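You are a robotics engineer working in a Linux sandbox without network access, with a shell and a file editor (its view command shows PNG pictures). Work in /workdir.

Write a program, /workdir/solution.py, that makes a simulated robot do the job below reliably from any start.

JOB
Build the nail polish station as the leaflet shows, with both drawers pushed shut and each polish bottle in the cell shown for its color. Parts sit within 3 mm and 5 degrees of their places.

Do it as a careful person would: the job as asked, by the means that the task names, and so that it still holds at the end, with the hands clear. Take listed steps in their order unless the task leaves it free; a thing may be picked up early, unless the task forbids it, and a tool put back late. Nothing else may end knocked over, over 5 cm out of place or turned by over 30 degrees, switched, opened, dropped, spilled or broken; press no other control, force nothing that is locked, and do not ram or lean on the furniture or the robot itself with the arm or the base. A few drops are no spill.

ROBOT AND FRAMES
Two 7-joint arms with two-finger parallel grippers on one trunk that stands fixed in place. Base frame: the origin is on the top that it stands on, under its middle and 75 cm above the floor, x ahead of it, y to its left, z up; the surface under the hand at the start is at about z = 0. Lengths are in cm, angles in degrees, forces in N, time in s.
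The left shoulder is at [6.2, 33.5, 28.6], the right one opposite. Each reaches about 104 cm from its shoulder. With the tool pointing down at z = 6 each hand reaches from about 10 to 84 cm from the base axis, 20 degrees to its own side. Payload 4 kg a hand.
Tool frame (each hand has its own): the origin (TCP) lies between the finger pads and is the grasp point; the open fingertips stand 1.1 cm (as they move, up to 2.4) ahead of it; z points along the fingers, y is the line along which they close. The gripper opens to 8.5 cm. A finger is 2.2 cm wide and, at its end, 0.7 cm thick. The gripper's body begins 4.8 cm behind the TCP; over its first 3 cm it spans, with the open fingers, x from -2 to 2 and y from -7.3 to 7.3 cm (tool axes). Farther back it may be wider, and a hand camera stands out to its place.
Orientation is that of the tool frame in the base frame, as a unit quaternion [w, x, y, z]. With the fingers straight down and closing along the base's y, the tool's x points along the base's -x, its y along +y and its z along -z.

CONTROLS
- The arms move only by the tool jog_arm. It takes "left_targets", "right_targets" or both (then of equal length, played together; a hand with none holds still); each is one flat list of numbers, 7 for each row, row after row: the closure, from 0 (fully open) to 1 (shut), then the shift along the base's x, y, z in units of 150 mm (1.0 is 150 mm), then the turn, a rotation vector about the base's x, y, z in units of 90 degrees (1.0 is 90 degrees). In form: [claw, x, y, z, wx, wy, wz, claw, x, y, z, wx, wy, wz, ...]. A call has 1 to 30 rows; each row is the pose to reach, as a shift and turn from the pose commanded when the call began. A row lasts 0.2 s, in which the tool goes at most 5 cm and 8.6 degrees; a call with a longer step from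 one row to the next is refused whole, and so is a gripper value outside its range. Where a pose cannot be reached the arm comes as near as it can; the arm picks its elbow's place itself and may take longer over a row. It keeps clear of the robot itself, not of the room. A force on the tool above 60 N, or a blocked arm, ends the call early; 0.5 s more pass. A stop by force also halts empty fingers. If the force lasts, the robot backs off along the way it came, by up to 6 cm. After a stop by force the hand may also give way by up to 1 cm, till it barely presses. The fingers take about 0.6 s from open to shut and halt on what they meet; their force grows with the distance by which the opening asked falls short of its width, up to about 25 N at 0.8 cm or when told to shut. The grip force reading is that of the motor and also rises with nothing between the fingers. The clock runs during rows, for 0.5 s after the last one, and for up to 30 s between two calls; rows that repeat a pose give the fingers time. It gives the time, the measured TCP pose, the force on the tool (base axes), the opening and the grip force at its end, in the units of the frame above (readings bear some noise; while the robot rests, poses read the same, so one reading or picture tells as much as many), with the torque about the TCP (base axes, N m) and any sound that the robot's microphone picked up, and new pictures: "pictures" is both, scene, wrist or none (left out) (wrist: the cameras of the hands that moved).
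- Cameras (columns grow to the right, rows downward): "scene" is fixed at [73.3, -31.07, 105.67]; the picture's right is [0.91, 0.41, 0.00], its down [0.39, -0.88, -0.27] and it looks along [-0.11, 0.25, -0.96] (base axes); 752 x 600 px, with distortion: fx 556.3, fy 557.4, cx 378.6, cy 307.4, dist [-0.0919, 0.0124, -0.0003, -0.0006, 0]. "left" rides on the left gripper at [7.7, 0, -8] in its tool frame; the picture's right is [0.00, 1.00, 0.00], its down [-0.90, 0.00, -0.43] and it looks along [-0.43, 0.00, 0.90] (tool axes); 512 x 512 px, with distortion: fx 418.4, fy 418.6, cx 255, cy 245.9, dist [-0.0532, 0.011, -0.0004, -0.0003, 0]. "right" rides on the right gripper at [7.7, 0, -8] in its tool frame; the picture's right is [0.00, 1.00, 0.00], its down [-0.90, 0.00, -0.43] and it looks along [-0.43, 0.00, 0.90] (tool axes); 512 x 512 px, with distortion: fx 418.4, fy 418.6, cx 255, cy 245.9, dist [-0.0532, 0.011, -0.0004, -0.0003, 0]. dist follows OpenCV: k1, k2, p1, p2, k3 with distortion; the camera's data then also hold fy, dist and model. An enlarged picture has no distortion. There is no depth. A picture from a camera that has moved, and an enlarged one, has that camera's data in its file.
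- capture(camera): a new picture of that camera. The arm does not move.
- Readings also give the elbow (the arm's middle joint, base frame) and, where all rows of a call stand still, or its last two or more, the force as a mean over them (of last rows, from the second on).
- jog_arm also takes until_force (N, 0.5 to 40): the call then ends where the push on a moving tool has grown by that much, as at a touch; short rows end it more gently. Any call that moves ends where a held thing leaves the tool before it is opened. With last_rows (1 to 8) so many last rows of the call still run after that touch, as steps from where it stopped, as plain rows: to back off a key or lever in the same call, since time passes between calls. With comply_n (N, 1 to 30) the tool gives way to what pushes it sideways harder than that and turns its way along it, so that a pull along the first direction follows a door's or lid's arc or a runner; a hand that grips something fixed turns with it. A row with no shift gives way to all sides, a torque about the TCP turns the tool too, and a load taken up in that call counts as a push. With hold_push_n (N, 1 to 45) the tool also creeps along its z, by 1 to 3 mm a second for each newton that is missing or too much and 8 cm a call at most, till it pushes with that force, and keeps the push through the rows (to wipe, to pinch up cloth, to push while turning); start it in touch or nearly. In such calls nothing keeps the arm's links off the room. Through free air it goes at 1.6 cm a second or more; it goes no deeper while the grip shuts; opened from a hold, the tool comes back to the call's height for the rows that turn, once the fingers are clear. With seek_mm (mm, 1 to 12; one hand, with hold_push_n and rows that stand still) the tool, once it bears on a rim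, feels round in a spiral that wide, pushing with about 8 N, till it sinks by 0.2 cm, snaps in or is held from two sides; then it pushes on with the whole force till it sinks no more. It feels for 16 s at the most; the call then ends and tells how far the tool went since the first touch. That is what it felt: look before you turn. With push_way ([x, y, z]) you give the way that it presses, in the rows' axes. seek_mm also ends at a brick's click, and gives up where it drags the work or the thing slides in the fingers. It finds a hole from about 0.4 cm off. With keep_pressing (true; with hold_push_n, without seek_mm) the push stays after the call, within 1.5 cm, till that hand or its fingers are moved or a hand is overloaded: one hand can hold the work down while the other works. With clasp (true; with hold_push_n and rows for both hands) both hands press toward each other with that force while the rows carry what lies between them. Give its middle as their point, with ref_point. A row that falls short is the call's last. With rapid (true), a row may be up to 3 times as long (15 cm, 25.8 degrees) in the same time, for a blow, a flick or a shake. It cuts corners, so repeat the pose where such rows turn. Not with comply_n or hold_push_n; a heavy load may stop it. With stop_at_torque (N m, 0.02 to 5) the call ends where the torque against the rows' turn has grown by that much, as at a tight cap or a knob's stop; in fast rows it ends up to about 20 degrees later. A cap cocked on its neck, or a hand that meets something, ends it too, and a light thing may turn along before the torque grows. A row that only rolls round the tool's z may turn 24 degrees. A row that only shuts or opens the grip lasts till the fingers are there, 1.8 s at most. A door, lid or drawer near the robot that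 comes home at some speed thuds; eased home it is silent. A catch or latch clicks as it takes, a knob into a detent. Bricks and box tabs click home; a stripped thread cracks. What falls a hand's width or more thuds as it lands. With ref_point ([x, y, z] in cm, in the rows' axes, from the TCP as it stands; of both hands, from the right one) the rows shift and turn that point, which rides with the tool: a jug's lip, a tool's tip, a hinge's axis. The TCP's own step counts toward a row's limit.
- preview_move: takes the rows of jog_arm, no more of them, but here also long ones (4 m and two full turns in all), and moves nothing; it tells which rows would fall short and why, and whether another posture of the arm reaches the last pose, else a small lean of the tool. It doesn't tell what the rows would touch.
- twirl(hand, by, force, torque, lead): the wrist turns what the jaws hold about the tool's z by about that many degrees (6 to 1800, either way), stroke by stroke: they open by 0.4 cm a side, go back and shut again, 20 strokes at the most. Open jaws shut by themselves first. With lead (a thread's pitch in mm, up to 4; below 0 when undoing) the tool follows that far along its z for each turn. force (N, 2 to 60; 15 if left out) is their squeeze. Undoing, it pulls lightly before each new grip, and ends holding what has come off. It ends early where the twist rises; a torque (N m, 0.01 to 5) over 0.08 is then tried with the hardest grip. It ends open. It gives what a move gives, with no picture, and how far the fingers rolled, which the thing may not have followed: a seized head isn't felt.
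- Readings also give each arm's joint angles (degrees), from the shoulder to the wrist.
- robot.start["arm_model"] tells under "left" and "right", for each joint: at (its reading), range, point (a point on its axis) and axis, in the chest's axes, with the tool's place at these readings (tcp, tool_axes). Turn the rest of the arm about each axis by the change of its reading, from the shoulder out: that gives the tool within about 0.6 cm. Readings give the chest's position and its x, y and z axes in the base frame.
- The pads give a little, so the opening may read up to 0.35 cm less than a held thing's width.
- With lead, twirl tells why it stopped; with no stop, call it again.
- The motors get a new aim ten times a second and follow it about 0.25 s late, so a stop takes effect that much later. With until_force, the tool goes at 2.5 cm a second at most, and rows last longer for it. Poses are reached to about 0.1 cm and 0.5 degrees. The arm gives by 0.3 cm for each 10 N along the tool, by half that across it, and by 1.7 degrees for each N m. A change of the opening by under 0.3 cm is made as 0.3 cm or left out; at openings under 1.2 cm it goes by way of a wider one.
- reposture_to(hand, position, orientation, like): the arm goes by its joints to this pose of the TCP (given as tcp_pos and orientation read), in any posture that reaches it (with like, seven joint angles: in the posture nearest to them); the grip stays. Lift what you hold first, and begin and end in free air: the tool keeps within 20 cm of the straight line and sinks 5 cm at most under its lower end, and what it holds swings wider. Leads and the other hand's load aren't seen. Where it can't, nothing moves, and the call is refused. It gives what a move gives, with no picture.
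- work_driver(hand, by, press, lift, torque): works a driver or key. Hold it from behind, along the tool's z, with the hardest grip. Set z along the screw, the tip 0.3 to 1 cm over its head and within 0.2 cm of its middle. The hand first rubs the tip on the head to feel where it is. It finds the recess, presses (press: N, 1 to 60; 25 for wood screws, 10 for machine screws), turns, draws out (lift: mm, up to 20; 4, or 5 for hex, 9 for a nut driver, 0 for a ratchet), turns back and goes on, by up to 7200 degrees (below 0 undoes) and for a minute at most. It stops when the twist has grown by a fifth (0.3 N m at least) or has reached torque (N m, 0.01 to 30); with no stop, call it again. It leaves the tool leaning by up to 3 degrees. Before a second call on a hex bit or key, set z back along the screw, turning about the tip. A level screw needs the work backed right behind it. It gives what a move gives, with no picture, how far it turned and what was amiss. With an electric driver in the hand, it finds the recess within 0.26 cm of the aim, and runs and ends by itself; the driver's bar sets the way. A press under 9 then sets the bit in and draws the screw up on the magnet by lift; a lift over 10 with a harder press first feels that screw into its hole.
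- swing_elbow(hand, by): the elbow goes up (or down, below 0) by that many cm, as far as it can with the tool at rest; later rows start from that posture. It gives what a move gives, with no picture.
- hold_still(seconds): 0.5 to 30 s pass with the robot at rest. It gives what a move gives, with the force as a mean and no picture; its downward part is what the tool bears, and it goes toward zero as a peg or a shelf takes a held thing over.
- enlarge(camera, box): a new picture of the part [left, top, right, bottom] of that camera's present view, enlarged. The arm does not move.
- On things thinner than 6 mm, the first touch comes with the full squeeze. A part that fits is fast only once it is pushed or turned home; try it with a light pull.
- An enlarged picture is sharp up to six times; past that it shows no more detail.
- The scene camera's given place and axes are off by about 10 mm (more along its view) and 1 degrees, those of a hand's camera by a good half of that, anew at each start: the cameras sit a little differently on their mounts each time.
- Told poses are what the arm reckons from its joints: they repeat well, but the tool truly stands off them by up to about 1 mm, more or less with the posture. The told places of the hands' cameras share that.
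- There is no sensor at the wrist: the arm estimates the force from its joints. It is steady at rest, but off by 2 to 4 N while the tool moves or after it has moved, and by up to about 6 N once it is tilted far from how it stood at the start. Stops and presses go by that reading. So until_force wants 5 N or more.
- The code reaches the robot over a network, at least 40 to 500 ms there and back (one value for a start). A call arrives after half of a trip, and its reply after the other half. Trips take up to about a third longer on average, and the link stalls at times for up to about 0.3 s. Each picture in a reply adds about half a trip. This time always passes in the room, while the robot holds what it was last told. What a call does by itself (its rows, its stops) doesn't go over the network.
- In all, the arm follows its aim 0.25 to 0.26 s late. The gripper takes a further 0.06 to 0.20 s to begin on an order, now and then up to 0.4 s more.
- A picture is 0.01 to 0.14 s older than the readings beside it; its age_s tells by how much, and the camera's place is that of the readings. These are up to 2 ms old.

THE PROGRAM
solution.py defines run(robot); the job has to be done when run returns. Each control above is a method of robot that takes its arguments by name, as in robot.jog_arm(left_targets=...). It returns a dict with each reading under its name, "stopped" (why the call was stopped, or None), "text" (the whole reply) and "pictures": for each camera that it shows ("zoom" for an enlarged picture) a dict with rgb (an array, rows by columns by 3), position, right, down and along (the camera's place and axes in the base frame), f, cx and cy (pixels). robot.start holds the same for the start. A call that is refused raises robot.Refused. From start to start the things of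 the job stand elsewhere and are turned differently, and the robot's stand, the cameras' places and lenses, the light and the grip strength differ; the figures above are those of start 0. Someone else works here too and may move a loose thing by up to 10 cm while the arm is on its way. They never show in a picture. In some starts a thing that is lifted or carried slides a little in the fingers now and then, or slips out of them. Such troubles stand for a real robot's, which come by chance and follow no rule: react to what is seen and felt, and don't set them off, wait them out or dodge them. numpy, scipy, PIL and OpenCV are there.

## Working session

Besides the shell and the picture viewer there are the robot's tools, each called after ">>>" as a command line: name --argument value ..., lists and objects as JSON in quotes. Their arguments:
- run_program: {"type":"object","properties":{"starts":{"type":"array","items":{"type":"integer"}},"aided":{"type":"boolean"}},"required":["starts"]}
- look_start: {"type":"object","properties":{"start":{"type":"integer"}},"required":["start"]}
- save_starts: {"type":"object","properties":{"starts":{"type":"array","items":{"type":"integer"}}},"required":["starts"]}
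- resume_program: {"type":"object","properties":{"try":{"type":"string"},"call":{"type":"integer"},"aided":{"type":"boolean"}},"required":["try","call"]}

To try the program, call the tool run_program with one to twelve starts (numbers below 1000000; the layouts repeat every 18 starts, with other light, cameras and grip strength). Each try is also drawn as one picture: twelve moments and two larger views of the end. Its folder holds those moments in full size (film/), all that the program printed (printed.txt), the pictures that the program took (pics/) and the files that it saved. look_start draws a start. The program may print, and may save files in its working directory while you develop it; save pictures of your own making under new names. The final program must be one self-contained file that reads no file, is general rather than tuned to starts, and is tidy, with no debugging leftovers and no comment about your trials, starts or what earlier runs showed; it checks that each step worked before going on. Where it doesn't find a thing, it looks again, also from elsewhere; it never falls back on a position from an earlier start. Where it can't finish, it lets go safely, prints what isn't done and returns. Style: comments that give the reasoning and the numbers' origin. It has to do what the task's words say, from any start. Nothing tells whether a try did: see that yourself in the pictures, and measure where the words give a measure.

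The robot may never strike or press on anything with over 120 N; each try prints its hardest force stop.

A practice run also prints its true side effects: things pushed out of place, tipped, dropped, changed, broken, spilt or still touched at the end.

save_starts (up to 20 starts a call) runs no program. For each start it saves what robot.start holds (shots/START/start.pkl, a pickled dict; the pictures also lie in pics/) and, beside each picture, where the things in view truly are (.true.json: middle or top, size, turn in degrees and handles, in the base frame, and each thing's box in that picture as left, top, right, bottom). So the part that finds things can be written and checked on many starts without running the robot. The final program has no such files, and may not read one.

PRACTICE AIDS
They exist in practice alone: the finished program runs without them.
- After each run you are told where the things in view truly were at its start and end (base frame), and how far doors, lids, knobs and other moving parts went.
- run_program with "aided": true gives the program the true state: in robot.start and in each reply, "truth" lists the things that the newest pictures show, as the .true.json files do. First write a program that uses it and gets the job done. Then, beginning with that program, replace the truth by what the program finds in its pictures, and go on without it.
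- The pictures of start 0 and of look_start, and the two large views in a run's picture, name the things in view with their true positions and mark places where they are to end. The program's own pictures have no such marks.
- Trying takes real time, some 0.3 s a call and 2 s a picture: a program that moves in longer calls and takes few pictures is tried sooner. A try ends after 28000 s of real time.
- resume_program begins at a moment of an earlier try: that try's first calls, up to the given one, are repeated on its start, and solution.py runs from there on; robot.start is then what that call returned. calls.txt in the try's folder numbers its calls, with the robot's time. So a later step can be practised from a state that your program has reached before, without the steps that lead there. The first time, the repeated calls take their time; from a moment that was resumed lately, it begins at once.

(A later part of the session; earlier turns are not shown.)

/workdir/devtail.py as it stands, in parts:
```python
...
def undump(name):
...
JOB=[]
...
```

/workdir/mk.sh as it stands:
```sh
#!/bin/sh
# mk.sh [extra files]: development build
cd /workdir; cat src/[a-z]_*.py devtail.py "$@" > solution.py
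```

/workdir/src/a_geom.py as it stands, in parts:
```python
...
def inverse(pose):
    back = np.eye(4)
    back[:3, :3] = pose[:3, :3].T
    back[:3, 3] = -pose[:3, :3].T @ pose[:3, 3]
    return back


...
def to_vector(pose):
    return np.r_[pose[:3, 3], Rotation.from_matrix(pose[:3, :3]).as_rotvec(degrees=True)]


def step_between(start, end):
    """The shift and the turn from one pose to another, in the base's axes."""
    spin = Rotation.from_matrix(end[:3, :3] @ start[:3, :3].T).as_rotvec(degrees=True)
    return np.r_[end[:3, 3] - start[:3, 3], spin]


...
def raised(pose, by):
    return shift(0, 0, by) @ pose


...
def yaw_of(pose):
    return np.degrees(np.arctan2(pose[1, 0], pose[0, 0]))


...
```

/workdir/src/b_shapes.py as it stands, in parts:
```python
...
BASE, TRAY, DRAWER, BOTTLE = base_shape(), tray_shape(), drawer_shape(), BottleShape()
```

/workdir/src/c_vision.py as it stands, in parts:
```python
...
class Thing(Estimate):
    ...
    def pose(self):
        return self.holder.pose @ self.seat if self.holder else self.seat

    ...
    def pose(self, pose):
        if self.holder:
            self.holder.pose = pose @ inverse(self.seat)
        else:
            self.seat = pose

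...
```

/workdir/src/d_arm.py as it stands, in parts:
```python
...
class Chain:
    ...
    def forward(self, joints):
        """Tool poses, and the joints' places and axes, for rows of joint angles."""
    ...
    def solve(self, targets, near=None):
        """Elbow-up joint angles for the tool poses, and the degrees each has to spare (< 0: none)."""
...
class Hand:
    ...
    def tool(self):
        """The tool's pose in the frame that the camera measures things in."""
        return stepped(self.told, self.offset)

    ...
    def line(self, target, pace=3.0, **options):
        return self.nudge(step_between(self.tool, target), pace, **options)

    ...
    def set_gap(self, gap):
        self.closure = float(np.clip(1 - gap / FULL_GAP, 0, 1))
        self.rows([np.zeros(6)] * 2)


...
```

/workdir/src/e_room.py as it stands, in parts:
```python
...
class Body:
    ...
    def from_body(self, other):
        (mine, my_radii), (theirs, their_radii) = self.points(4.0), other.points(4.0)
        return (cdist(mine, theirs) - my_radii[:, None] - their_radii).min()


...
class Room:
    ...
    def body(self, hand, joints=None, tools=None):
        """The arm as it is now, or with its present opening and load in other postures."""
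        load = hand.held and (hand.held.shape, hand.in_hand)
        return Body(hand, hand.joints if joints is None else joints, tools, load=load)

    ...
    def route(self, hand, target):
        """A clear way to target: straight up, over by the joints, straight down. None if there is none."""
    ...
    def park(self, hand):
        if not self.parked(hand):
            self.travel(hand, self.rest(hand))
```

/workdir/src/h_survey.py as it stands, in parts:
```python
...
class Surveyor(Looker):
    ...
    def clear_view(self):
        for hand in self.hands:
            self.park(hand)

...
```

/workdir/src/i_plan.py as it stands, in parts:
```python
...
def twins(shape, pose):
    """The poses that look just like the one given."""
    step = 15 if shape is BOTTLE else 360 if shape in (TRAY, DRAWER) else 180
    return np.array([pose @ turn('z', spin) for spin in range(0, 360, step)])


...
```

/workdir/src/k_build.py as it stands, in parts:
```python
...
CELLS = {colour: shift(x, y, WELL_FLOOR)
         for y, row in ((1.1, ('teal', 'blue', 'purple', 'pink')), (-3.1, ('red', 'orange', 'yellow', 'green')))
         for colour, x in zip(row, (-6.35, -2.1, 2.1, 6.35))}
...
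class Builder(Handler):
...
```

```bash
cd /workdir && cat src/i_plan.py src/j_handle.py
```

```text
# --------------------------------------------------------------------------
# Choosing a hand and a grip that work both where a thing is and where it has to go.
# --------------------------------------------------------------------------

class Grip:
    """A way to hold a thing, given by the pose of the shut fingertips in the thing's frame."""

    def __init__(self, tips, width, cost):
        self.tool = backed(tips, fingertip(width))
        self.width, self.cost = width, cost
        self.opening = width + 1.6      # 8 mm a side: several times the cameras' error


def wall_grips(spots, width, tilts):
    """Grips from above on a wall along the x of each (pose, cost) spot, with the camera to either side.

    Flat pads leave one freedom, the tilt along the wall. It lends reach and gets around tall things.
    """
    return [Grip(pose @ turn('y', tilt) @ turn('z', flip) @ DOWN, width, cost + abs(tilt) / 30)
            for pose, cost in spots for tilt in tilts for flip in (0, 180)]


def plate_grips(shape, places, bite):
    _, thickness, height = shape.size
    return wall_grips([(shift(x, 0, height - bite), abs(x) / 5) for x in places], thickness, range(-36, 37, 12))


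GRIPS = {
    SHORT_PANEL: plate_grips(SHORT_PANEL, (0, -2, 2), 2.4),
    LONG_PANEL: plate_grips(LONG_PANEL, (0, -2.6, 2.6, -5, 5), 2.4),
    # The dividers are held between their crossings, where the fingers have a cell to go into.
    LONG_DIVIDER: plate_grips(LONG_DIVIDER, (-2.1, 2.1, -5.6, 5.6), 1.3),
    SHORT_DIVIDER: plate_grips(SHORT_DIVIDER, (-2.1, 2.1), 1.7),
    MIRROR: plate_grips(MIRROR, (0, -2.5, 2.5), 2.6),
    TRAY: (wall_grips([(shift(0, 4.425, 1.7), 0)], 2.85, range(-24, 25, 12))
           + wall_grips([(shift(0, -5.425, 1.7), 1.5)], 0.85, range(-24, 25, 12))),
    # Near its front, a drawer can be slid in half way before the hand comes up against the tray.
    DRAWER: (wall_grips([(shift(x, -2.9, 1.5) @ turn('z', 90), 0) for x in (-3.8, 3.8)], 0.4, range(-24, 25, 12))
             + wall_grips([(shift(x, -4.8, 1.5), 1.0) for x in (-2.2, 2.2)], 0.4, range(-24, 25, 12))),
    # A bottle is held by its cap. The steep tilts take a lying one so that it can be stood up.
    BOTTLE: ([Grip(shift(0, 0, 4.9) @ turn('y', tilt) @ DOWN, 1.45, abs(tilt) / 30) for tilt in (0, -15, 15)]
             + [Grip(shift(0, 0, 5.7) @ turn('y', tilt) @ DOWN @ shift(0, 0, 0.75), 1.45, abs(tilt) / 30)
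                for tilt in (-30, 30, -40, 40, -50, 50, -60, 60)]
             + [Grip(shift(0, 0, 5.7) @ turn('y', tilt) @ DOWN @ shift(0, 0, 0.5), 1.45, 3.5) for tilt in (-75, 75, -90, 90)]
             + [Grip(shift(0, 0, 2.0) @ turn('y', tilt) @ DOWN @ shift(0, 0, 0.7), 3.4, 3.0)
                for tilt in (-90, 90, -110, 110, -130, 130)]),
}

HOVER = 9.0     # how far back along its fingers the hand stops to look, and how high it lifts
RETREAT = 7.0   # how far it draws back after letting go
LANES = Shape([[(-10, 10), (-19.5, -6), (1.5, 10)]]).boxes      # in front of the base: the way in for the drawers


def twins(shape, pose):
    """The poses that look just like the one given."""
    step = 15 if shape is BOTTLE else 360 if shape in (TRAY, DRAWER) else 180
    return np.array([pose @ turn('z', spin) for spin in range(0, 360, step)])


class Plan:
    """hand takes the thing, which lies at start, with grip, along ways[way]; place is the arm doing so."""

    def __init__(self, hand, grip, start, way, pick, place, cost):
        self.hand, self.grip, self.start, self.way = hand, grip, start, way
        self.pick, self.place, self.cost = pick, place, cost


class Planner(Surveyor):
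    """Weighs the ways to move a thing by reach, by the tool's lean and by the room they leave."""

    @staticmethod
    def postures(hand, tools):
        """Joint angles and costs for an array of short runs of tool poses; inf where out of reach."""
        runs = tools.reshape(-1, *tools.shape[-3:])
        joints, costs = np.zeros(runs.shape[:2] + (7,)), np.full(len(runs), np.inf)
        lean = np.degrees(np.arccos(np.clip(-runs[:, 0, 2, 2], -1, 1)))
        wrists = runs[:, 0, :3, 3] - hand.chain.wrist_back * runs[:, 0, :3, 2]
        worth = (lean < 63) & (np.linalg.norm(wrists - hand.chain.shoulder, axis=1) < 80)
        if worth.any():
            solved, spare = hand.chain.solve(runs[worth])
            joints[worth] = solved.reshape(-1, runs.shape[1], 7)
            spare = spare.reshape(-1, runs.shape[1]).min(axis=1)
            smooth = np.ptp(joints[worth], axis=1).max(axis=1) < 60     # no joint wraps round on the way
            costs[worth] = np.where(smooth & (spare > SPARE), np.maximum(22 - spare, 0) / 12 + lean[worth] / 60, np.inf)
        return joints.reshape(*tools.shape[:-2], 7), costs.reshape(tools.shape[:-3])

    @staticmethod
    def roomiest(hand, tools, joints, costs, gap, things, limit):
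        """Of the runs, the (cost, index, body) that is cheapest once lack of room is added to its cost."""
        best = (limit, None, None)
        for i in np.argsort(costs)[:40]:
            if costs[i] >= best[0]:
                break
            body = Body(hand, joints[i], tools[i], gap)
            room = body.from_things(things)
            cost = costs[i] + 5 * max(0.7 - room, 0)
            if room > 0.15 and cost < best[0]:
                best = (cost, i, body)
        return best

    def picks(self, thing):
        """For each hand and grip: the least that the pick can cost, and its runs for the thing's twins."""
        options = []
        for hand in self.hands:
            grasps = twins(thing.shape, thing.pose) @ np.array([grip.tool for grip in GRIPS[thing.shape]])[:, None]
            tools = np.stack([raised(grasps, HOVER), raised(grasps, HOVER / 3), backed(grasps, HOVER),
                              backed(grasps, HOVER / 3), grasps], axis=2)
            joints, costs = self.postures(hand, tools)
            costs += np.abs(joints[:, :, -1] - hand.joints).max(axis=2) / 600      # short swings save time
            options += [(grip.cost + runs[2].min(), hand, grip, runs)
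                        for grip, *runs in zip(GRIPS[thing.shape], tools, joints, costs)]
        return sorted(options, key=lambda option: option[0])

    def plan(self, thing, ways, without=()):
        """The best Plan to take the thing along one of the ways (rows of its poses), or None."""
        others, outline = self.standing(thing, *without), box_points(thing.shape.boxes, 0.8)
        loose = [other for other in others if other.shape not in (RACK, MAT) and not self.in_station(other)]
        blocked = [np.inf if any(box_distance(apply(pose, outline), other.pose, other.shape.boxes).min() < 0.4
                                 for pose in way for other in loose
                                 if np.linalg.norm(other.middle - pose[:3, 3]) < other.radius + 2 * thing.radius)
                   else 0.0 for way in ways]

        def placing(hand, grip, in_hand, posture, limit):
            tools = ways @ inverse(in_hand)
            tools = np.concatenate([backed(tools[:, -1:], RETREAT), backed(tools[:, -1:], RETREAT / 3), tools], axis=1)
            joints, costs = self.postures(hand, tools)
            costs += blocked + np.abs(joints[:, -1] - posture).max(axis=1) / 400
            return self.roomiest(hand, tools, joints, costs, grip.opening, others, limit)

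        if hand := self.hand_with(thing):
            cost, way, place = placing(hand, hand.grip, hand.in_hand, hand.joints, np.inf)
            return place and Plan(hand, hand.grip, thing.pose, way, self.body(hand), place, cost)
        best, limit = None, np.inf if min(blocked) == 0 else 0.0
        for least, hand, grip, runs in self.picks(thing):
            if least >= limit:
                break
            first, start, pick = self.roomiest(hand, *runs, grip.opening, others, limit - grip.cost)
            if pick:
                second, way, place = placing(hand, grip, inverse(grip.tool), runs[1][start, -1],
                                             limit - grip.cost - first)
                if place:
                    limit = grip.cost + first + second
                    best = Plan(hand, grip, twins(thing.shape, thing.pose)[start], way, pick, place, limit)
        return best

    def free_spots(self, thing):
        """Roomy, flat places for the thing, spread over the table."""
        reach = np.linalg.norm(thing.shape.size[:2]) / 2
        spots = np.array([(x, y, 0.5) for x in range(16, 80, 2) for y in range(-60, 60, 2)])
        spots = spots[[self.within_table(spot) > reach + 2 for spot in spots]]
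        rim = box_distance(spots, self.mat.pose, MAT.boxes * (1, 1, 100) - (0, 0, 40))
        boxes = [(other.pose, other.shape.boxes) for other in self.standing(thing, self.mat)] + [(self.base.pose, LANES)]
        room = np.min([box_distance(spots + 2 * UP, *entry) for entry in boxes], axis=0) - reach
        merit = np.minimum(room, 9) - np.linalg.norm(spots - self.base.middle, axis=1) / 15
        chosen = []
        for i in np.argsort(-merit):
            if room[i] > 3 and abs(rim[i]) > reach + 1 and all(np.linalg.norm(spots[i] - spot) > 8 for spot in chosen):
                chosen.append(spots[i])
        return [shift(x, y, self.floor_at(x, y)) for x, y, _ in chosen[:8]]

    def within_table(self, point):
        """How far a point is inside the outline of mat, rack and leaflet. All that is table."""
        corners = np.concatenate([thing.corners[:, :2] for thing in (self.mat, self.rack, self.leaflet)])
        return cv2.pointPolygonTest(cv2.convexHull(np.float32(corners)), (float(point[0]), float(point[1])), True)

    def in_station(self, thing):
        return thing is self.base or thing.holder is not None and self.in_station(thing.holder)


# --------------------------------------------------------------------------
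# Taking a thing, seeing how it sits in the fingers, and putting it down.
# --------------------------------------------------------------------------

TOUCH = 8.0             # N: twice the error of the force reading, and half of what slides a part in the grip
PADS = shift(0, 0, 1.4)     # the middle of the pads' contact, in the tool frame


def placed(anchor, poses):
    """Poses given in an anchor's frame; without an anchor they are in the robot's already."""
    return anchor.pose @ poses if anchor else poses


def off_by(part, goal):
    """How far the farthest corner of the part is from where it belongs, sideways and upward."""
    spots = [(0, 0, 0), (0, 0, 4)] if part.shape is BOTTLE else box_points(part.shape.boxes, 100)
    miss = apply(part.pose, spots) - apply(goal, spots)
    return np.linalg.norm(miss[:, :2], axis=1).max(), miss[:, 2].max()


class Handler(Planner):
    """Moves things with one hand while the other one's camera watches."""

    def grasp(self, thing, anchor, ways):
        """Take hold of the thing so that it can go along one of the ways (in the anchor's frame)."""
        for _ in range(6):
            plan = self.plan(thing, placed(anchor, ways))
            if plan is None:
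                raise NoGrip(thing, placed(anchor, ways))
            hand, grip = plan.hand, plan.grip
            TRACE('plan', thing, [], hand.name, to_vector(grip.tool), plan.way, plan.cost)  # DEV
            self.watch(plan, thing, placed(anchor, ways[plan.way]))
            hand.set_gap(grip.opening)
            self.travel(hand, backed(plan.start @ grip.tool, HOVER))
            if self.approach(plan, thing):
                break
        else:
            raise Trouble(f'the {thing.name} is never where it was last seen')
        hand.set_gap(0)
        TRACE('grip', thing, [], hand.gap, grip.width)  # DEV
        if abs(hand.gap - grip.width) > min(0.35, grip.width / 2):
            self.let_go(hand, grip.opening)
            raise Trouble(f'the fingers missed the {thing.name}')
        hand.origin = thing.holder, thing.seat
        thing.sit_in(None)
        hand.held, hand.grip, hand.slip = thing, grip, np.eye(4)
        hand.in_hand = inverse(grip.tool)
        return plan

    def approach(self, plan, thing):
        """Bring the open fingers round the thing, looking on the way. False if the plan no longer holds."""
        hand, grip = plan.hand, plan.grip
        if not self.table_unchanged():
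            return False
        for back in (0,) if thing.holder else (HOVER / 3, 0):
            if not self.refit(hand, thing):
                self.move(hand, backed(plan.start @ grip.tool, HOVER))
                self.locate(thing)
                return False
            thing.seat = thing.seat @ min(twins(thing.shape, np.eye(4)),
                                          key=lambda spin: apart(thing.pose @ spin, plan.start)[1])
            distance, angle = apart(thing.pose, plan.start)
            TRACE('approach', thing, [], distance, angle)  # DEV
            if distance > 0.8 or angle > 6:
                self.move(hand, backed(plan.start @ grip.tool, HOVER))
                return False
            target = thing.pose @ grip.tool
            if back or thing.holder:
                self.move(hand, backed(target, HOVER / 3), 1.5)
        if stopped := hand.line(target, 0.5, until_force=TOUCH):
            TRACE('bump', thing, [], stopped)  # DEV
            if apart(hand.tool, target)[0] > 0.5:
                self.move(hand, backed(hand.tool, HOVER))
                raise Trouble(f'the fingers met something on the way to the {thing.name}')
        return True

    def table_unchanged(self):
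        """Someone else may move things. Check the loose ones, and find again those that are gone."""
        view = self.picture()
        for thing in self.loose() + [self.base]:
            if thing.shape is BOTTLE:
                axis = apply(thing.pose, [(0, 0, z) for z in np.arange(1, 6.6, 0.5)])
                pixels = view.project(axis)
                screens = [(other.pose, other.shape.boxes) for other in self.standing(thing)] + view.blockers
                seen = view.inside(pixels, 1) & ~np.any([hidden(axis, view.pose[:3, 3], *screen, 0.5)
                                                         for screen in screens], axis=0)
                column, row = np.round(pixels[seen]).astype(int).T
                gone = seen.sum() > 8 and coloured(view, thing.name.split()[0])[row, column].mean() < 0.3
            else:
                share, count = support(view, thing, self.things, 0.4)
                gone = count > 120 and share < 0.5
            if gone:
                TRACE('gone', thing, [view])  # DEV
                self.locate(thing)
                return False
        return True

    def refit(self, hand, thing):
        """Fit a thing in the hand's picture. Returns whether it is there."""
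        view = self.picture(hand)
        if thing.shape is BOTTLE and not thing.holder:
            found = self.find_bottle(view, thing, within=7)
            TRACE('refit', thing, [view], found)  # DEV
            return found
        return self.settle([view], thing.holder or thing, 1.2) and support(view, thing, self.things, 0.15)[0] > 0.4

    def watch(self, plan, thing, way):
        """Put the other hand's camera where it will see the thing go along the way from the side."""
        # The working hand's own camera looks along its pads, so the view across them adds most.
        # A drawer, though, hides its opening from that camera, and has to be lined up sideways.
        watcher, across = self.other(plan.hand), way[-1][:3, 1] if thing.shape is DRAWER else plan.place.tools[-1][:3, 1]
        low = thing.shape.points[::12] if len(thing.shape.points) else box_points(thing.shape.boxes, 2)
        points = np.r_[apply(way[-2], low), apply(raised(way[-2], 3), low)]
        centre = points.mean(axis=0)
        views = self.viewpoints(watcher, points, (35, 50), (26, 34), [plan.pick, plan.place],
                                lambda eye: 0.3 * abs(unit((eye - centre)[:2]) @ across[:2]), [thing])
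        if not self.go_and_see(watcher, views):
            self.park(watcher)

    def move(self, hand, target, pace=3.0):
        if stopped := hand.line(target, pace):
            raise Trouble(f'the {hand.name} arm was stopped: {stopped}')

    def carry(self, hand, pose, pace=1.5):
        """Move the held thing straight to a pose."""
        self.move(hand, pose @ inverse(hand.in_hand), pace)

    def aim(self, hand, pose):
        """Bring the held thing to a pose exactly. The joints stick, so go on till the readings agree."""
        for _ in range(6):
            hand.held.pose = hand.tool @ hand.in_hand
            if off_by(hand.held, pose)[0] < 0.05:
                break
            self.carry(hand, pose, 0.8)
        TRACE('aim', hand.held, [], _, off_by(hand.held, pose))  # DEV

    def both_views(self, hand, points):
        """The hand's own picture, and a close one from the other hand, or failing that the scene camera."""
        watcher = self.other(hand)
        x, y, depth = apply(inverse(watcher.tool @ CAMERA), points.mean(axis=0))
        watching = depth < 45 and max(abs(x), abs(y)) < 0.5 * depth
        return [self.picture(hand), self.close_up(watcher if watching else None, points)]

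    def fit_anchor(self, views, anchor, within):
        """Fit an anchor that may have been nudged. It also ties the second camera to the first."""
        self.base.pose = levelled(self.base.pose, 0)
        search(views, anchor, moves(x=(within, 0.12), y=(within, 0.12), rz=(3 * within, 0.75)), 0.15, self.things)
        anchor.believe(anchor.pose, (0.3, 0.3, 0.15, 0.3, 0.3, 1))
        fit([(view, anchor) for view in views], [anchor, views[1].mount], self.things, (0.3, 0.2, 0.12))

    def confirm(self, views, thing):
        """Raise Trouble unless the thing's edges are where they should be."""
        share, count = np.array([support(view, thing, self.things, 0.08) for view in views]).T
        TRACE('confirm', thing, [], share, count)  # DEV
        if share @ count < max(0.45 * count.sum(), 15):
            raise Trouble(f'the {thing.name} is not where it should show in the pictures')

    def measure(self, hand, anchor, slide):
        """See where the held thing and the anchor truly are. It may have slid by slide cm in the grip."""
        part, anchors = hand.held, [anchor] if anchor else []
        part.pose = hand.tool @ hand.in_hand
        views = self.both_views(hand, np.concatenate([thing.corners for thing in (part, *anchors)]))
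        if anchor:
            self.fit_anchor(views, anchor, max(slide, 0.6))
        # Between flat pads a thing can only slide and swivel; the rest is the cameras' error.
        wobble = 0.4 if part.shape.size[1] < 1 else 1.5
        pads = Thing('pads', Shape([]), hand.tool @ PADS @ hand.slip, (0.3, 0.06, 0.3, wobble, 3, wobble))
        part.sit_in(pads, inverse(hand.grip.tool @ PADS))
        search(views, pads, moves(x=(slide, slide / 10), z=(slide, slide / 10), ry=(10 * slide, 1.25 * slide)),
               slide / 8, self.things)
        pads.believe(pads.pose, pads.spread)
        fit([(view, thing) for view in views for thing in (pads, *anchors)], [pads, *anchors, views[1].mount],
            self.things, (0.25, 0.15, 0.1, 0.06))
        part.sit_in(None)
        slip = to_vector(inverse(hand.tool @ PADS) @ pads.pose)
        TRACE('measure', part, views, slip, to_vector(inverse(views[1].mount.prior) @ views[1].mount.pose), things=[part, *anchors])  # DEV
        self.confirm(views, part)
        hand.slip = from_vector(slip * (1, 0, 1, 0, 1, 0))
        hand.in_hand = inverse(hand.tool) @ part.pose
        if anchor:
            self.confirm(views, anchor)

    def let_go(self, hand, opening):
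        hand.set_gap(opening)
        if hand.held:
            hand.held.pose, hand.held = hand.tool @ hand.in_hand, None
        self.move(hand, backed(hand.tool, RETREAT), 1.0)

    def lower(self, hand, goal, extra=0.25):
        """Set the held thing right over the goal, then lower it till it touches. Returns how high it stays."""
        step = step_between(hand.tool, goal @ inverse(hand.in_hand))
        # Correcting while sinking keeps the joints moving one way, so their friction doesn't jerk.
        drops = np.linspace(0.15, extra - step[2], min(int(-step[2] / 0.3) + 2, 30))
        stopped = hand.rows([np.r_[step[:2], -drop, step[3:]] for drop in drops], until_force=TOUCH)
        short = (hand.tool @ hand.in_hand)[2, 3] - goal[2, 3]
        TRACE('lower', hand.held, [], step, short, hand.reading('wrist_force'), stopped and stopped[:60])  # DEV
        return short

    def bring(self, part, anchor, ways):
        """Fetch a part to the beginning of one of the ways. Returns the hand and the way."""
        if self.hand_with(part):
            plan = self.plan(part, placed(anchor, ways))
            if plan is None:
                raise NoGrip(part, placed(anchor, ways))
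        else:
            plan = self.grasp(part, anchor, ways)
            self.move(plan.hand, raised(plan.hand.tool, HOVER), 1.5)
        hand, way = plan.hand, ways[plan.way]
        self.travel(hand, placed(anchor, way[0]) @ inverse(hand.in_hand))
        self.watch(plan, part, placed(anchor, way))
        self.measure(hand, anchor, 1.2)
        self.carry(hand, placed(anchor, way[0]))
        checkpoint(self, 'over ' + part.name)  # DEV
        return hand, way

    def insert(self, part, anchor, seat, depth, clear):
        """Put a part into its seat in the anchor, depth below the rim. It comes in clear cm over the seat."""
        ways = np.array([[raised(twin, clear), raised(twin, depth), twin] for twin in twins(part.shape, seat)])
        hand, (_, _, seat) = self.bring(part, anchor, ways)
        for attempt in range(5):
            self.carry(hand, raised(anchor.pose @ seat, depth + 0.8), 0.8)
            self.measure(hand, anchor, 0.4)
            self.aim(hand, raised(anchor.pose @ seat, depth + 0.3))
            short = self.lower(hand, anchor.pose @ seat)
            if short > 0.25 and attempt > 0:
                stopped = hand.rows([np.zeros(6)] * 2, hold_push_n=10, seek_mm=4, push_way=[0, 0, -1])
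                TRACE('seek', part, [], (hand.tool @ hand.in_hand)[2, 3] - (anchor.pose @ seat)[2, 3], stopped and stopped[:90])  # DEV
            self.measure(hand, anchor, 0.8)
            aside, high = off_by(part, anchor.pose @ seat)
            TRACE('home', part, [], aside, high, to_vector(inverse(anchor.pose @ seat) @ part.pose))  # DEV
            if high < 0.3:
                break
            self.move(hand, raised(hand.tool, depth + 1.5 - short), 0.8)
        else:
            raise Trouble(f'the {part.name} does not go in')
        self.let_go(hand, hand.grip.opening)
        self.verify(hand, part, anchor, seat)

    def verify(self, hand, part, anchor, seat):
        """See whether the part that was let go sits in its seat, and count it to the anchor if so."""
        part.sit_in(None, anchor.pose @ seat)
        views = self.both_views(hand, np.r_[part.corners, anchor.corners])
        self.fit_anchor(views, anchor, 0.8)
        part.believe(anchor.pose @ seat, (0.2, 0.2, 0.3, 2, 2, 1))
        fit([(view, thing) for view in views for thing in (part, anchor)], [part, anchor, views[1].mount],
            self.things, (0.3, 0.2, 0.12, 0.08))
        aside, high = off_by(part, anchor.pose @ seat)
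        TRACE('verify', part, views, aside, high, to_vector(inverse(anchor.pose @ seat) @ part.pose), things=[part, anchor])  # DEV
        self.confirm(views, anchor)
        self.confirm(views, part)
        if max(aside, high) > 0.5:
            raise Trouble(f'the {part.name} does not sit in its place')
        part.sit_in(anchor, seat)

    def set_down(self, thing, poses):
        """Put a thing on the table or the mat, at one of the poses."""
        ways = np.array([[raised(pose, 5), raised(pose, 1.5), pose] for pose in poses])
        hand, (_, above, pose) = self.bring(thing, None, ways)
        self.carry(hand, above)
        self.measure(hand, None, 0.4)
        self.lower(hand, pose, 0.5)
        self.let_go(hand, hand.grip.opening)
        if not self.refit(hand, thing):
            self.locate(thing)

    def put_back(self, hand):
        holder, seat = hand.origin
        if holder:
            self.insert(hand.held, holder, seat, 1.0, HOVER)
        else:
            self.set_down(hand.held, [seat])
```

```bash
cd /workdir && cat src/k_build.py; cat dv.py dbg.py ed.py cat.py
```

```text
# --------------------------------------------------------------------------
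# The leaflet's steps.
# --------------------------------------------------------------------------

SLOT_FLOOR = 0.8
# The middle panel goes in first: the base can be dragged by it.
PANEL_SEATS = [shift(*SHORT_SLOTS[k], SLOT_FLOOR) @ turn('z', 90) for k in (1, 0, 2)]
TRAY_SEAT = shift(0, 0.6, 5.8)
DRAWER_SEATS = [shift(x, 0.26, BASE_TOP) for x in (-4.4, 4.4)]
CELLS = {colour: shift(x, y, WELL_FLOOR)
         for y, row in ((1.1, ('teal', 'blue', 'purple', 'pink')), (-3.1, ('red', 'orange', 'yellow', 'green')))
         for colour, x in zip(row, (-6.35, -2.1, 2.1, 6.35))}
MIRROR_SEAT = shift(0, MIRROR_SLOT_Y, 1.5)


def drawn_out(seat, by):
    """A drawer drawn out, its front raised so that its back edge rides on the base and clears the tray."""
    return seat @ shift(0, 5 - by, 0) @ turn('x', -1.5) @ shift(0, -5, 0)


def is_shut(drawer):
    return drawer.seat[1, 3] == DRAWER_SEATS[0][1, 3]


def drawer_way(seat):
    """From over the tray's height down to the opening, and in till the hand nears the tray."""
    return np.array([[raised(drawn_out(seat, 11.3), 9.5), drawn_out(seat, 11.3), drawn_out(seat, 5.7)]])


class Builder(Handler):

    def steps(self):
        """The leaflet's steps in its order: what each is, and the function and arguments that do it."""
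        base, tray, plates = self.base, self.tray, self.plates
        in_base, in_well = BASE_TOP - SLOT_FLOOR, TRAY_TOP - WELL_FLOOR
        # The last figure lifts each part over all that is in the station by then.
        for panel, seat in zip(plates, PANEL_SEATS):
            yield 'a short panel', self.insert, panel, base, seat, in_base, 6.5
            if seat is PANEL_SEATS[0]:
                yield 'room for the drawers', self.drag_base, panel
        yield 'the long panel', self.insert, plates[3], base, shift(0, LONG_SLOT_Y, SLOT_FLOOR), in_base, 6.5
        yield 'the tray', self.insert, tray, base, TRAY_SEAT, 0.5, 4.5
        for _ in DRAWER_SEATS:
            yield 'a drawer', self.next_drawer
        yield 'the long divider', self.insert, plates[4], tray, shift(0, GROOVE_Y, WELL_FLOOR), in_well, 6.5
        for divider, x in zip(plates[5:], GROOVES_X):
            yield 'a short divider', self.insert, divider, tray, shift(x, GROOVE_Y, WELL_FLOOR) @ turn('z', 90), in_well, 6.5
        for colour, cell in CELLS.items():
            yield f'the {colour} bottle', self.insert, self.bottles[colour], tray, cell, in_well, 8.5
        yield 'the mirror', self.insert, plates[8], tray, MIRROR_SEAT, TRAY_TOP - MIRROR_SEAT[2, 3], 8.0

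    def persist(self, step, *arguments):
        """Do a step. After a mishap, sort things out and try again."""
        for tries_left in range(5, -1, -1):
            try:
                return step(*arguments)
            except Trouble as trouble:
                print(trouble)
                TRACE('trouble', None, [], str(trouble))  # DEV
                checkpoint(self, 'trouble')  # DEV
                if not tries_left:
                    raise
                if isinstance(trouble, NoGrip):
                    self.make_room(trouble.thing, trouble.ways)
                else:
                    self.recover()

    def recover(self):
        """Get the hands clear, and find out anew where things are."""
        lost = []
        for hand in self.hands:
            if hand.held and hand.gap < hand.grip.width - 0.25:
                lost.append(hand.held)
                hand.held.pose, hand.held = hand.tool @ hand.in_hand, None
            if hand.tool[2, 3] < 20:
                hand.line(raised(hand.tool, 8), 1.0)
        for thing in [self.base] + lost:
            self.locate(thing)

    def make_room(self, thing, ways):
        """Move aside what keeps the thing from being taken along the ways, or else the thing itself."""
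        if hand := self.hand_with(thing):
            return self.persist(self.put_back, hand)
        if thing.shape is not BOTTLE or lean_of(thing.pose) < 45:
            others = [other for other in self.loose() if other is not thing]
            if plan := self.plan(thing, ways, others):
                outline = np.concatenate([apply(pose, box_points(thing.shape.boxes, 0.8)) for pose in ways[plan.way]])
                thing = min(others, key=lambda other: min(plan.pick.from_things([other]), plan.place.from_things([other]),
                                                          box_distance(outline, other.pose, other.shape.boxes).min()))
        if thing.shape in (BOTTLE, DRAWER, TRAY):
            self.persist(self.put_aside, thing)

    def put_aside(self, thing):
        """Stand a thing in a free spot. A lying bottle may first have to be laid where that can be done."""
        poses = [spot @ turn('z', spin) for spot in self.free_spots(thing) for spin in range(0, 360, 30)]
        try:
            self.set_down(thing, poses)
        except NoGrip:
            if thing.shape is not BOTTLE or self.hand_with(thing):
                raise
            self.set_down(thing, [pose @ lying(0, 0, 0, heading) @ turn('z', spin) for pose in poses
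                                  for heading in (0,) for spin in (0, 180)])

    def drag_base(self, panel):
        """If something stands where the drawers have to go in, drag the base by a panel to where nothing does."""
        def meets(pose, boxes, thing, margin):
            points = apply(thing.pose, box_points(thing.shape.boxes, 2))
            return box_distance(points, pose, boxes).min() < margin

        start, near = self.base.pose, [thing for thing in self.standing(self.base, panel)
                                       if np.linalg.norm(thing.middle - self.base.middle) < thing.radius + 35]
        stay = [thing for thing in near if thing not in self.plates[:4] and thing.shape not in (TRAY, DRAWER)]
        options = []
        for move in moves(x=(10, 2), y=(10, 2), rz=(45, 15)):
            distance, angle = apart(np.eye(4), move)
            options.append((distance + angle / 6, start @ move))
        best = (np.inf, start)
        for effort, pose in sorted(options, key=lambda option: option[0]):
            if effort >= best[0]:
                break
            # Moving a bottle away counts as much as a long drag.
            cost = effort + sum(12 if thing.shape is BOTTLE else np.inf for thing in stay if meets(pose, LANES, thing, 0.2))
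            if cost < best[0] and (effort == 0 or self.within_table(pose[:3, 3]) > 8 and not any(
                    meets(step, BASE.boxes, thing, 1.0) for step in between(start, pose, 2)[1:] for thing in near)):
                best = (cost, pose)
        TRACE('drag', panel, [], best[0], to_vector(inverse(start) @ best[1]))  # DEV
        if apart(start, best[1])[0] + apart(start, best[1])[1] < 1:
            return
        seat = panel.seat
        ways = np.array([[pose @ twin for pose in between(start, best[1], 4)] for twin in twins(panel.shape, seat)])
        plan = self.grasp(panel, None, ways)
        stopped = plan.hand.line(ways[plan.way, -1] @ plan.grip.tool, 0.6, until_force=20)
        self.let_go(plan.hand, plan.grip.opening)
        seat = plan.hand.origin[1]
        self.base.pose = levelled(panel.pose @ inverse(seat), 0)
        panel.sit_in(self.base, seat)
        self.verify(plan.hand, panel, self.base, seat)
        if stopped:
            raise Trouble('the base met something as it was dragged')

    def next_drawer(self):
        """Put in whichever drawer is easiest, into whichever opening is free, and push it shut."""
        seated = [drawer for drawer in self.drawers if drawer.holder]
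        if all(is_shut(drawer) for drawer in seated):
            seats = [seat for seat in DRAWER_SEATS if all(drawer.seat[0, 3] * seat[0, 3] < 0 for drawer in seated)]
            drawers = [drawer for drawer in self.drawers if self.hand_with(drawer)] or \
                      [drawer for drawer in self.drawers if not drawer.holder]

            def cost(pair):
                plan = self.plan(pair[0], self.base.pose @ drawer_way(pair[1]))
                return plan.cost if plan else np.inf
            self.slide_in(*min(itertools.product(drawers, seats), key=cost))
        self.push_shut(next(drawer for drawer in self.drawers if drawer.holder and not is_shut(drawer)))

    def slide_in(self, drawer, seat):
        """Set a drawer into its opening, far enough for it to rest there."""
        hand, (_, before, within) = self.bring(drawer, self.base, drawer_way(seat))
        self.carry(hand, raised(self.base.pose @ before, 0.5))
        for aside in (0, 0.15, -0.15, 0.3, -0.3):      # the opening leaves 0.1 a side
            self.measure(hand, self.base, 0.4)
            self.aim(hand, self.base.pose @ shift(aside) @ before)
            entered = shift(aside) @ drawn_out(seat, 8.3)      # 1.3 cm in between the panels
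            stopped = hand.line(self.base.pose @ entered @ inverse(hand.in_hand), 0.3, until_force=TOUCH)
            self.measure(hand, self.base, 1.6)
            miss = to_vector(inverse(self.base.pose @ entered) @ drawer.pose)
            TRACE('enter', drawer, [], miss, hand.reading('wrist_force'), stopped)  # DEV
            if miss[1] > -0.6:
                break
            self.carry(hand, raised(self.base.pose @ before, 0.2), 0.5)
        else:
            raise Trouble('the drawer does not go in')
        stopped = hand.nudge(unit(self.base.pose[:3, 1]) * (within[1, 3] - entered[1, 3] - miss[1]), 0.3, until_force=TOUCH)
        self.measure(hand, self.base, 0.6)
        out = (inverse(self.base.pose @ seat) @ drawer.pose)[1, 3]
        TRACE('within', drawer, [], to_vector(inverse(self.base.pose @ within) @ drawer.pose), hand.reading('wrist_force'), stopped)  # DEV
        self.let_go(hand, hand.grip.opening)
        drawer.sit_in(self.base, seat @ shift(0, out))

    def push_shut(self, drawer):
        """Push on a drawer's knob with the edge of the shut fingers."""
        seat = min(DRAWER_SEATS, key=lambda seat: apart(seat, drawer.seat)[0])
        out = (inverse(seat) @ drawer.seat)[1, 3]
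        # The hand is wider than the fingers, so it leans out to keep off the tray.
        pushes = [backed(shift(0, -6.5, 1.5) @ turn('z', -90) @ turn('y', lean) @ shift(1.1) @ turn('z', flip) @ DOWN,
                         fingertip(0)) for lean in (10, 20, 30) for flip in (0, 180)]
        stages = [shift(0, out - 1.2, 7), shift(0, out - 1.2), shift(0, 0.35)]
        runs = np.array([[seat @ stage @ push for stage in stages] for push in pushes])
        options = []
        for hand in self.hands:
            joints, costs = self.postures(hand, self.base.pose @ runs)
            costs += np.abs(joints[:, 0] - hand.joints).max(axis=1) / 200
            cost, index, _ = self.roomiest(hand, self.base.pose @ runs, joints, costs, 0.0, self.standing(drawer), np.inf)
            options.append((cost, index, hand))
        cost, index, hand = min(options, key=lambda option: option[0])
        TRACE('push', drawer, [], cost, index, hand.name)  # DEV
        if index is None:
            raise Trouble('no hand can get at the knob of the drawer')
        above, behind, shut = runs[index]
        hand.set_gap(0)
        self.travel(hand, self.base.pose @ above)
        self.move(hand, self.base.pose @ behind, 1.5)
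        stopped = hand.line(self.base.pose @ shut, 0.5, until_force=15)
        reached = hand.tool @ inverse(pushes[index])    # the drawer is at least this far in
        TRACE('pushed', drawer, [], to_vector(inverse(self.base.pose @ shut) @ hand.tool), hand.reading('wrist_force'), stopped)  # DEV
        self.move(hand, self.base.pose @ seat @ shift(0, -3, 3) @ pushes[index], 1.5)
        hand.set_gap(FULL_GAP)
        drawer.seat = seat @ shift(0, -0.01)
        views = self.both_views(hand, self.base.corners)
        self.fit_anchor(views, self.base, 1.0)
        # Measured against the station as it stands now, since a drawer that jams takes the station along.
        out = (inverse(self.base.pose @ seat) @ reached)[1, 3]
        TRACE('shut', drawer, views, out, brass(views[0], self.base.pose @ seat), things=[self.base])  # DEV
        if out < -0.45 or brass(views[0], self.base.pose @ seat) < 0.2:
            drawer.seat = seat @ shift(0, min(out, 0) - 1)
            raise Trouble('the drawer is not shut yet')
        drawer.seat = seat


# offline: sources + devtail in one namespace
import glob, sys
for _f in sorted(glob.glob('/workdir/src/[a-z]_*.py'))+['/workdir/devtail.py']: exec(compile(open(_f).read(),_f,'exec'))
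def TRACE(*a,**k): pass
import json
from PIL import Image
def pic(run,name,mount=None,cast=1.0):
    d=json.load(open(f'runs/{run}/pics/{name}.json')); d['rgb']=np.array(Image.open(f'runs/{run}/pics/{name}.png'))[...,:3]
    return View(d,mount or Estimate(np.eye(4),(1,1,2,1,1,1)),cast)
exec(open('dv.py').read())
def why(body,things):
    points,radii=body.points(0.6,10); n=len(points)//len(body.tools); out=[]
    k=np.argmin(points[:,2]-radii); out.append(((points[:,2]-radii)[k],'table',k))
    for t in things:
        d=box_distance(points,t.pose,t.shape.boxes)-radii; k=d.argmin(); out.append((d[k],t.name,k))
    return ['%s %.2f pose%d at %s'%(nm,d,k//n,np.round(apply(inverse(body.tools[k//n]),points[k]),1)) for d,nm,k in sorted(out)[:2]]
def sub(f,a,b):
    f='/workdir/src/'+f if '/' not in f else f
    s=open(f).read(); assert s.count(a)==1,(f,a[:60],s.count(a)); open(f,'w').write(s.replace(a,b))
import sys
from PIL import Image
f=sys.argv[1:]; ims=[Image.open(n) for n in f]
W=1536 if len(ims)>2 else 1024
sc=0.75 if len(ims)>2 else 1
ims=[i.resize((int(i.width*sc),int(i.height*sc))) for i in ims]
x=y=h=0; pos=[]
for i in ims:
    if x+i.width>W and x: x=0;y+=h;h=0
    pos.append((x,y)); x+=i.width; h=max(h,i.height)
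o=Image.new('RGB',(max(p[0]+i.width for p,i in zip(pos,ims)),y+h))
for p,i in zip(pos,ims): o.paste(i,p)
o.save('/workdir/v/a.jpg',quality=88)
```

```bash
cd /workdir && tail -30 runs/022_start0/trace.txt | cut -c1-260; tail -22 runs/022_start0/calls.txt | cut -c1-330; ls runs/022_start0; cat t3.py; cat top.py; nproc
```

```text
25 c538 t804 confirm tray [0.94 0.96] [664 868]
26 c538 t804 confirm purple bottle [1 0.99] [74 74]
27 c538 t804 CK  14 the purple bottle
28 c538 t804 plan pink bottle right [-1.43 0 6.53 0 120 0] 11 6.09
29 c543 t814 bottle pink bottle 0.0 0.61 0.49
30 c543 t814 bottle pink bottle 90.0 0.86 0.89
31 c543 t814 refit pink bottle True
32 c543 t814 approach pink bottle 0.65 0.31
33 c545 t817 bottle pink bottle 0.0 0.61 0.48
34 c545 t817 bottle pink bottle 90.0 0.85 0.95
35 c545 t817 refit pink bottle True
36 c545 t817 approach pink bottle 0.68 0.96
37 c547 t820 grip pink bottle 1.48 1.45
38 c549 t824 trouble  the right arm was stopped: it found no way there; nothing moved
39 c549 t824 CK  trouble
40 c552 t834 settle base 0.93 1211
41 c552 t834 trouble  the right arm was stopped: it found no way there; nothing moved
42 c552 t834 CK  trouble
43 c553 t834 settle base 0.93 1211
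44 c553 t834 trouble  the right arm was stopped: it found no way there; nothing moved
45 c553 t834 CK  trouble
46 c554 t834 settle base 0.93 1211
47 c554 t834 trouble  the right arm was stopped: it found no way there; nothing moved
48 c554 t834 CK  trouble
49 c555 t834 settle base 0.92 1211
50 c555 t834 trouble  the right arm was stopped: it found no way there; nothing moved
51 c555 t834 CK  trouble
52 c556 t834 settle base 0.93 1211
53 c556 t834 trouble  the right arm was stopped: it found no way there; nothing moved
54 c556 t834 CK  trouble
535 802.1 s jog_arm
536 804.2 s jog_arm
537 804.3 s capture
538 804.5 s enlarge
539 808.9 s reposture_to
540 810.1 s jog_arm
541 814.7 s reposture_to
542 814.8 s capture
543 815.1 s capture
544 817.0 s jog_arm
545 817.1 s capture
546 819.3 s jog_arm
547 820.7 s jog_arm
548 822.6 s jog_arm
549 824.5 s jog_arm
550 828.9 s reposture_to
551 834.5 s reposture_to
552 834.6 s enlarge
553 835.5 s enlarge
554 836.5 s enlarge
555 837.4 s enlarge
556 838.4 s enlarge
calls.txt
ck_527.pkl
ck_538.pkl
ck_549.pkl
ck_552.pkl
ck_553.pkl
ck_554.pkl
ck_555.pkl
ck_556.pkl
film
film.png
pics
printed.txt
solution.py
tr
trace.txt
exec(open('dv.py').read())
import time
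def worlds(which=None):
    out={}
    for r in sorted(glob.glob('runs/01[0-3]_start*/ck_*.pkl')):
        out[int(r.split('start')[1].split('/')[0])]=r
    for s in which or sorted(out):
        if s==17: continue
        job,_=undump(out[s]); job.__class__=Planner; yield s,job
CELLS={c:(x,y) for row,y in ((('teal','blue','purple','pink'),1.1),(('red','orange','yellow','green'),-3.1)) for c,x in zip(row,(-6.35,-2.1,2.1,6.35))}
def seat(job,t,s): t.sit_in(job.base,s)
def go(job,t,s,up):
    seats=twins(t.shape,s); t0=time.time()
    p=job.plan(t,np.array([[raised(job.base.pose@q,up),raised(job.base.pose@q,up/2),job.base.pose@q] for q in seats]))
    seat(job,t,s); return say(p,t0)
def say(p,t0): return '--' if p is None else '%s%.1f'%(p.hand.name[0],p.cost)+('(%.0fs)'%(time.time()-t0) if time.time()-t0>3 else '')
if __name__=='__main__':
  for s,job in worlds([int(a) for a in sys.argv[1:]]):
    o=[]; P=job.plates; T=shift(0,.6,5.7)
    for t,(x,y) in zip(P[:3],SHORT_SLOTS): o.append(go(job,t,shift(x,y,.8)@turn('z',90),5))
    o.append(go(job,P[3],shift(0,LONG_SLOT_Y,.8),5)); o.append('T'); o.append(go(job,job.tray,T,4.5)); o.append('D')
    for d,x in zip(job.drawers,(-4.4,4.4)):
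        t0=time.time(); way=[job.base.pose@shift(x,y,z) for y,z in ((-11.2,6),(-11.2,1.8),(-5.5,1.8))]
        o.append(say(job.plan(d,np.array([way])),t0))
        pts=apply(way[1],box_points(DRAWER.boxes,.5))
        o[-1]+=str([t.name for t in job.standing(d) if t is not job.base and t.shape not in (MAT,RACK) and box_distance(pts,t.pose,t.shape.boxes).min()<.5] or '')
        seat(job,d,shift(x,.26,1.8))
    o.append('V'); o.append(go(job,P[4],T@shift(0,-1,1),6.5))
    for t,x in zip(P[5:8],GROOVES_X): o.append(go(job,t,T@shift(x,-1,1)@turn('z',90),6.5))
    o.append('B')
    for c,xy in CELLS.items():
        ly=lean_of(job.bottles[c].pose)>45; o.append(go(job,job.bottles[c],T@shift(*xy,1),8.5)+('~' if ly else ''))
    o.append('M'); o.append(go(job,P[8],T@shift(0,4.6,1.5),6.5))
    print(s,*o,flush=True)
exec(open('t3.py').read().split("if __name__")[0])
def top(job,label='',extra=(),S=4):
    im=np.full((int(95*S),int(130*S),3),255,np.uint8)
    P=lambda p: np.int32(np.stack([(65-p[...,1])*S,(90-p[...,0])*S],-1))
    for t in sorted(job.things,key=lambda t:t.corners[:,2].max()):
        col={MAT:(200,200,200),RACK:(170,170,170),BASE:(255,220,180),TRAY:(220,160,80),DRAWER:(180,200,255),BOTTLE:(255,0,120),LEAFLET:(230,255,230),BASKET:(255,240,220)}.get(t.shape,(90,60,0))
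        for b in t.shape.boxes:
            c=apply(t.pose,list(itertools.product(*zip(*b)))); cv2.fillConvexPoly(im,cv2.convexHull(P(c)),col)
    for x in (-4.4,4.4):
        c=apply(job.base.pose@shift(x,-11.2),list(itertools.product((-4,4),(-6.5,5),(0,)))); cv2.polylines(im,[cv2.convexHull(P(c))],True,(255,0,0),1)
    for c,col in extra: cv2.polylines(im,[cv2.convexHull(P(c))],True,col,1)
    cv2.putText(im,str(label),(5,20),0,.7,(0,0,0),2); return im
if __name__=='__main__':
    strip([top(j,s,S=3) for s,j in worlds([int(a) for a in sys.argv[1:]])],'v/top.png',4)
2
```

```bash
cd /workdir && cat > t12.py <<'E'
exec(open('dbg.py').read())
job,_=undump('runs/022_start0/ck_556.pkl')
hand=job.hands[1]; part=hand.held
print(job.base.pose[:3,3], yaw_of(job.base.pose), hand.joints, to_vector(hand.tool))
seat=CELLS['pink']
ways=np.array([[raised(t,8.5),raised(t,3),t] for t in twins(BOTTLE,seat)])
plan=job.plan(part,job.tray.pose@ways)
T=job.tray.pose@ways[plan.way][0]@inverse(hand.in_hand)
print(plan.way,plan.cost,T[:3,3],T[:3,2],T[:3,0])
j,s=hand.chain.solve(T); print(j,s)
print(hand.chain.limits.T)
_,p,_=hand.chain.forward(j); print(p[0])
out,over,c=job.route(hand,T); print(out[:3,3],over[:3,3],c)
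o=job.hands[0]; print(o.joints,o.tool[:3,3]); print(job.body(hand,c[-1]).from_body(job.body(o)))
E
python3 t12.py
```

```text
[51.69 -2.4 0] -80.71550800674395 [-34.6 -10.2 -1 101.9 -0.2 88.6 34] [25.96 -45.93 38 -179.81 -0.56 0.38]
11 1.1729513225663972 [54.24 -9.82 21.83] [0.09 0.86 -0.5] [-0.05 -0.5 -0.87]
[[-11.59 38.73 -10.59 102.74 -66.64 60.89 -45.68]] [42.26]
[[-175 -126 -175 2 -175 -117 -175]
 [175 126 175 145 175 117 175]]
[[6.01 -33.01 15.74]
 [5.9 -33.53 28.57]
 [18.67 -36.8 44.98]
 [31.6 -38.8 61.47]
 [44.84 -37.06 45.45]
 [51.56 -36.5 37.28]
 [53.02 -22.06 28.92]]
[25.96 -45.93 38] [54.24 -9.82 26] [array([-34.6, -10.2, -1, 101.9, -0.2, 88.6, 34]), array([-10.33, 34.2, -8.62, 100.8, -65.21, 64.59, -51.56])]
[-31.3 -10.4 1.7 102.3 0.3 88 33.3] [26.03 45.98 37.98]
54.0
```

```bash
cd /workdir && cat > exp.py <<'E'
def run(robot):
    job=Builder(robot); JOB.append(job); hand=job.hands[1]
    for h in job.hands: h.line(raised(h.tool,8))
    job.clear_view()
    J=np.array([-10.33,34.2,-8.62,100.8,-65.21,64.59,-51.56])
    def attempt(tag,j,like=True):
        T=hand.chain.forward(j)[0][0]
        x,y,z,w=Rotation.from_matrix(T[:3,:3]).as_quat()
        try:
            k=dict(like=[float(a) for a in j]) if like else {}
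            r=robot.reposture_to(hand='right',position=T[:3,3].tolist(),orientation=[float(w),float(x),float(y),float(z)],**k); job.link.readings.update(r)
            print(tag,'ok',r['stopped'],hand.joints,r['time_s']); job.park(hand); return True
        except robot.Refused as e:
            print(tag,'refused',e)
            six=step_between(hand.tool,T)
            print('  preview:',robot.preview_move(right_targets=[0.0,*(six[:3]/15).tolist(),*(six[3:]/90).tolist()])['text'][:300])
    attempt('same',J); attempt('nolike',J,False)
    hand.set_gap(1.5); attempt('shut',J)
    for k,d in ((4,20),(6,40),(1,-12)):
        j=J.copy(); j[k]+=d; attempt('j%d'%k,j)
E
./mk.sh exp.py
```

```text
(no output)
```

>>> run_program --starts '[0]'

```text
start 0: the program ran to its end; ended at 79 s after 17 calls; force stops 0; side effects: none; picture: runs/023_start0/film.png
truly, at the start (base frame, cm): station base middle [51.5, -2.4, 0.9], turned -82.0 degrees; short panel middle [51.8, -43.0, 3.1], turned 90.0 degrees; short panel middle [51.8, -35.0, 3.1], turned 90.0 degrees; short panel middle [51.8, -27.0, 3.1], turned 90.0 degrees; long panel middle [43.5, -33.0, 3.1], turned 90.0 degrees; bamboo tray middle [38.2, 23.0, 2.8], turned 90.0 degrees; small drawer middle [51.7, 17.0, 2.7], turned 90.0 degrees; small drawer middle [53.0, 36.7, 2.6], turned 6.0 degrees; long divider middle [39.5, -33.0, 1.9], turned 90.0 degrees; short divider middle [51.8, -39.0, 1.9], turned 90.0 degrees; short divider middle [51.8, -31.0, 1.9], turned 90.0 degrees; short divider middle [51.8, -23.0, 1.9], turned 90.0 degrees; polish bottle middle [61.1, -27.3, 4.8], turned -125.0 degrees; polish bottle middle [61.5, 32.0, 4.4], turned 90.0 degrees; polish bottle middle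 [61.5, 20.0, 4.4], turned 90.0 degrees; polish bottle middle [52.8, -49.7, 3.6], turned -80.0 degrees
truly, at the end (base frame, cm): station base middle [51.5, -2.4, 0.9], turned -82.0 degrees; short panel middle [51.8, -43.0, 3.1], turned 90.0 degrees; short panel middle [51.8, -35.0, 3.1], turned 90.0 degrees; short panel middle [51.8, -27.0, 3.1], turned 90.0 degrees; long panel middle [43.5, -33.0, 3.1], turned 90.0 degrees; bamboo tray middle [38.2, 23.0, 2.8], turned 90.0 degrees; small drawer middle [51.7, 17.0, 2.7], turned 90.0 degrees; small drawer middle [53.0, 36.7, 2.6], turned 6.0 degrees; long divider middle [39.5, -33.0, 1.9], turned 90.0 degrees; short divider middle [51.8, -39.0, 1.9], turned 90.0 degrees; short divider middle [51.8, -31.0, 1.9], turned 90.0 degrees; short divider middle [51.8, -23.0, 1.9], turned 90.0 degrees; polish bottle middle [61.1, -27.3, 4.8], turned -125.0 degrees; polish bottle middle [61.5, 32.0, 4.4], turned 90.0 degrees; polish bottle middle [61.5, 20.0, 4.4], turned 90.0 degrees; polish bottle middle [52.8, -49.7, 3.6], turned -80.0 degrees
same ok None [-10.3 34.4 -8.6 100.7 -65.2 64.7 -51.4] 23.5
nolike ok None [-4.9 33.9 -0.5 101 -68.3 68.5 -49.7] 33.5
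shut ok None [-10.2 34.1 -8.5 100.9 -65.3 64.4 -51.4] 45.2
j4 ok None [-9.3 34.1 -7.4 100.8 -45.6 64.9 -51.3] 55.4
j6 ok None [-10.8 34.4 -9.5 100.6 -64.8 64.4 -11.8] 64.5
j1 ok None [-10 22.2 -8.2 100.9 -65.4 64.7 -51.5] 73.8
```

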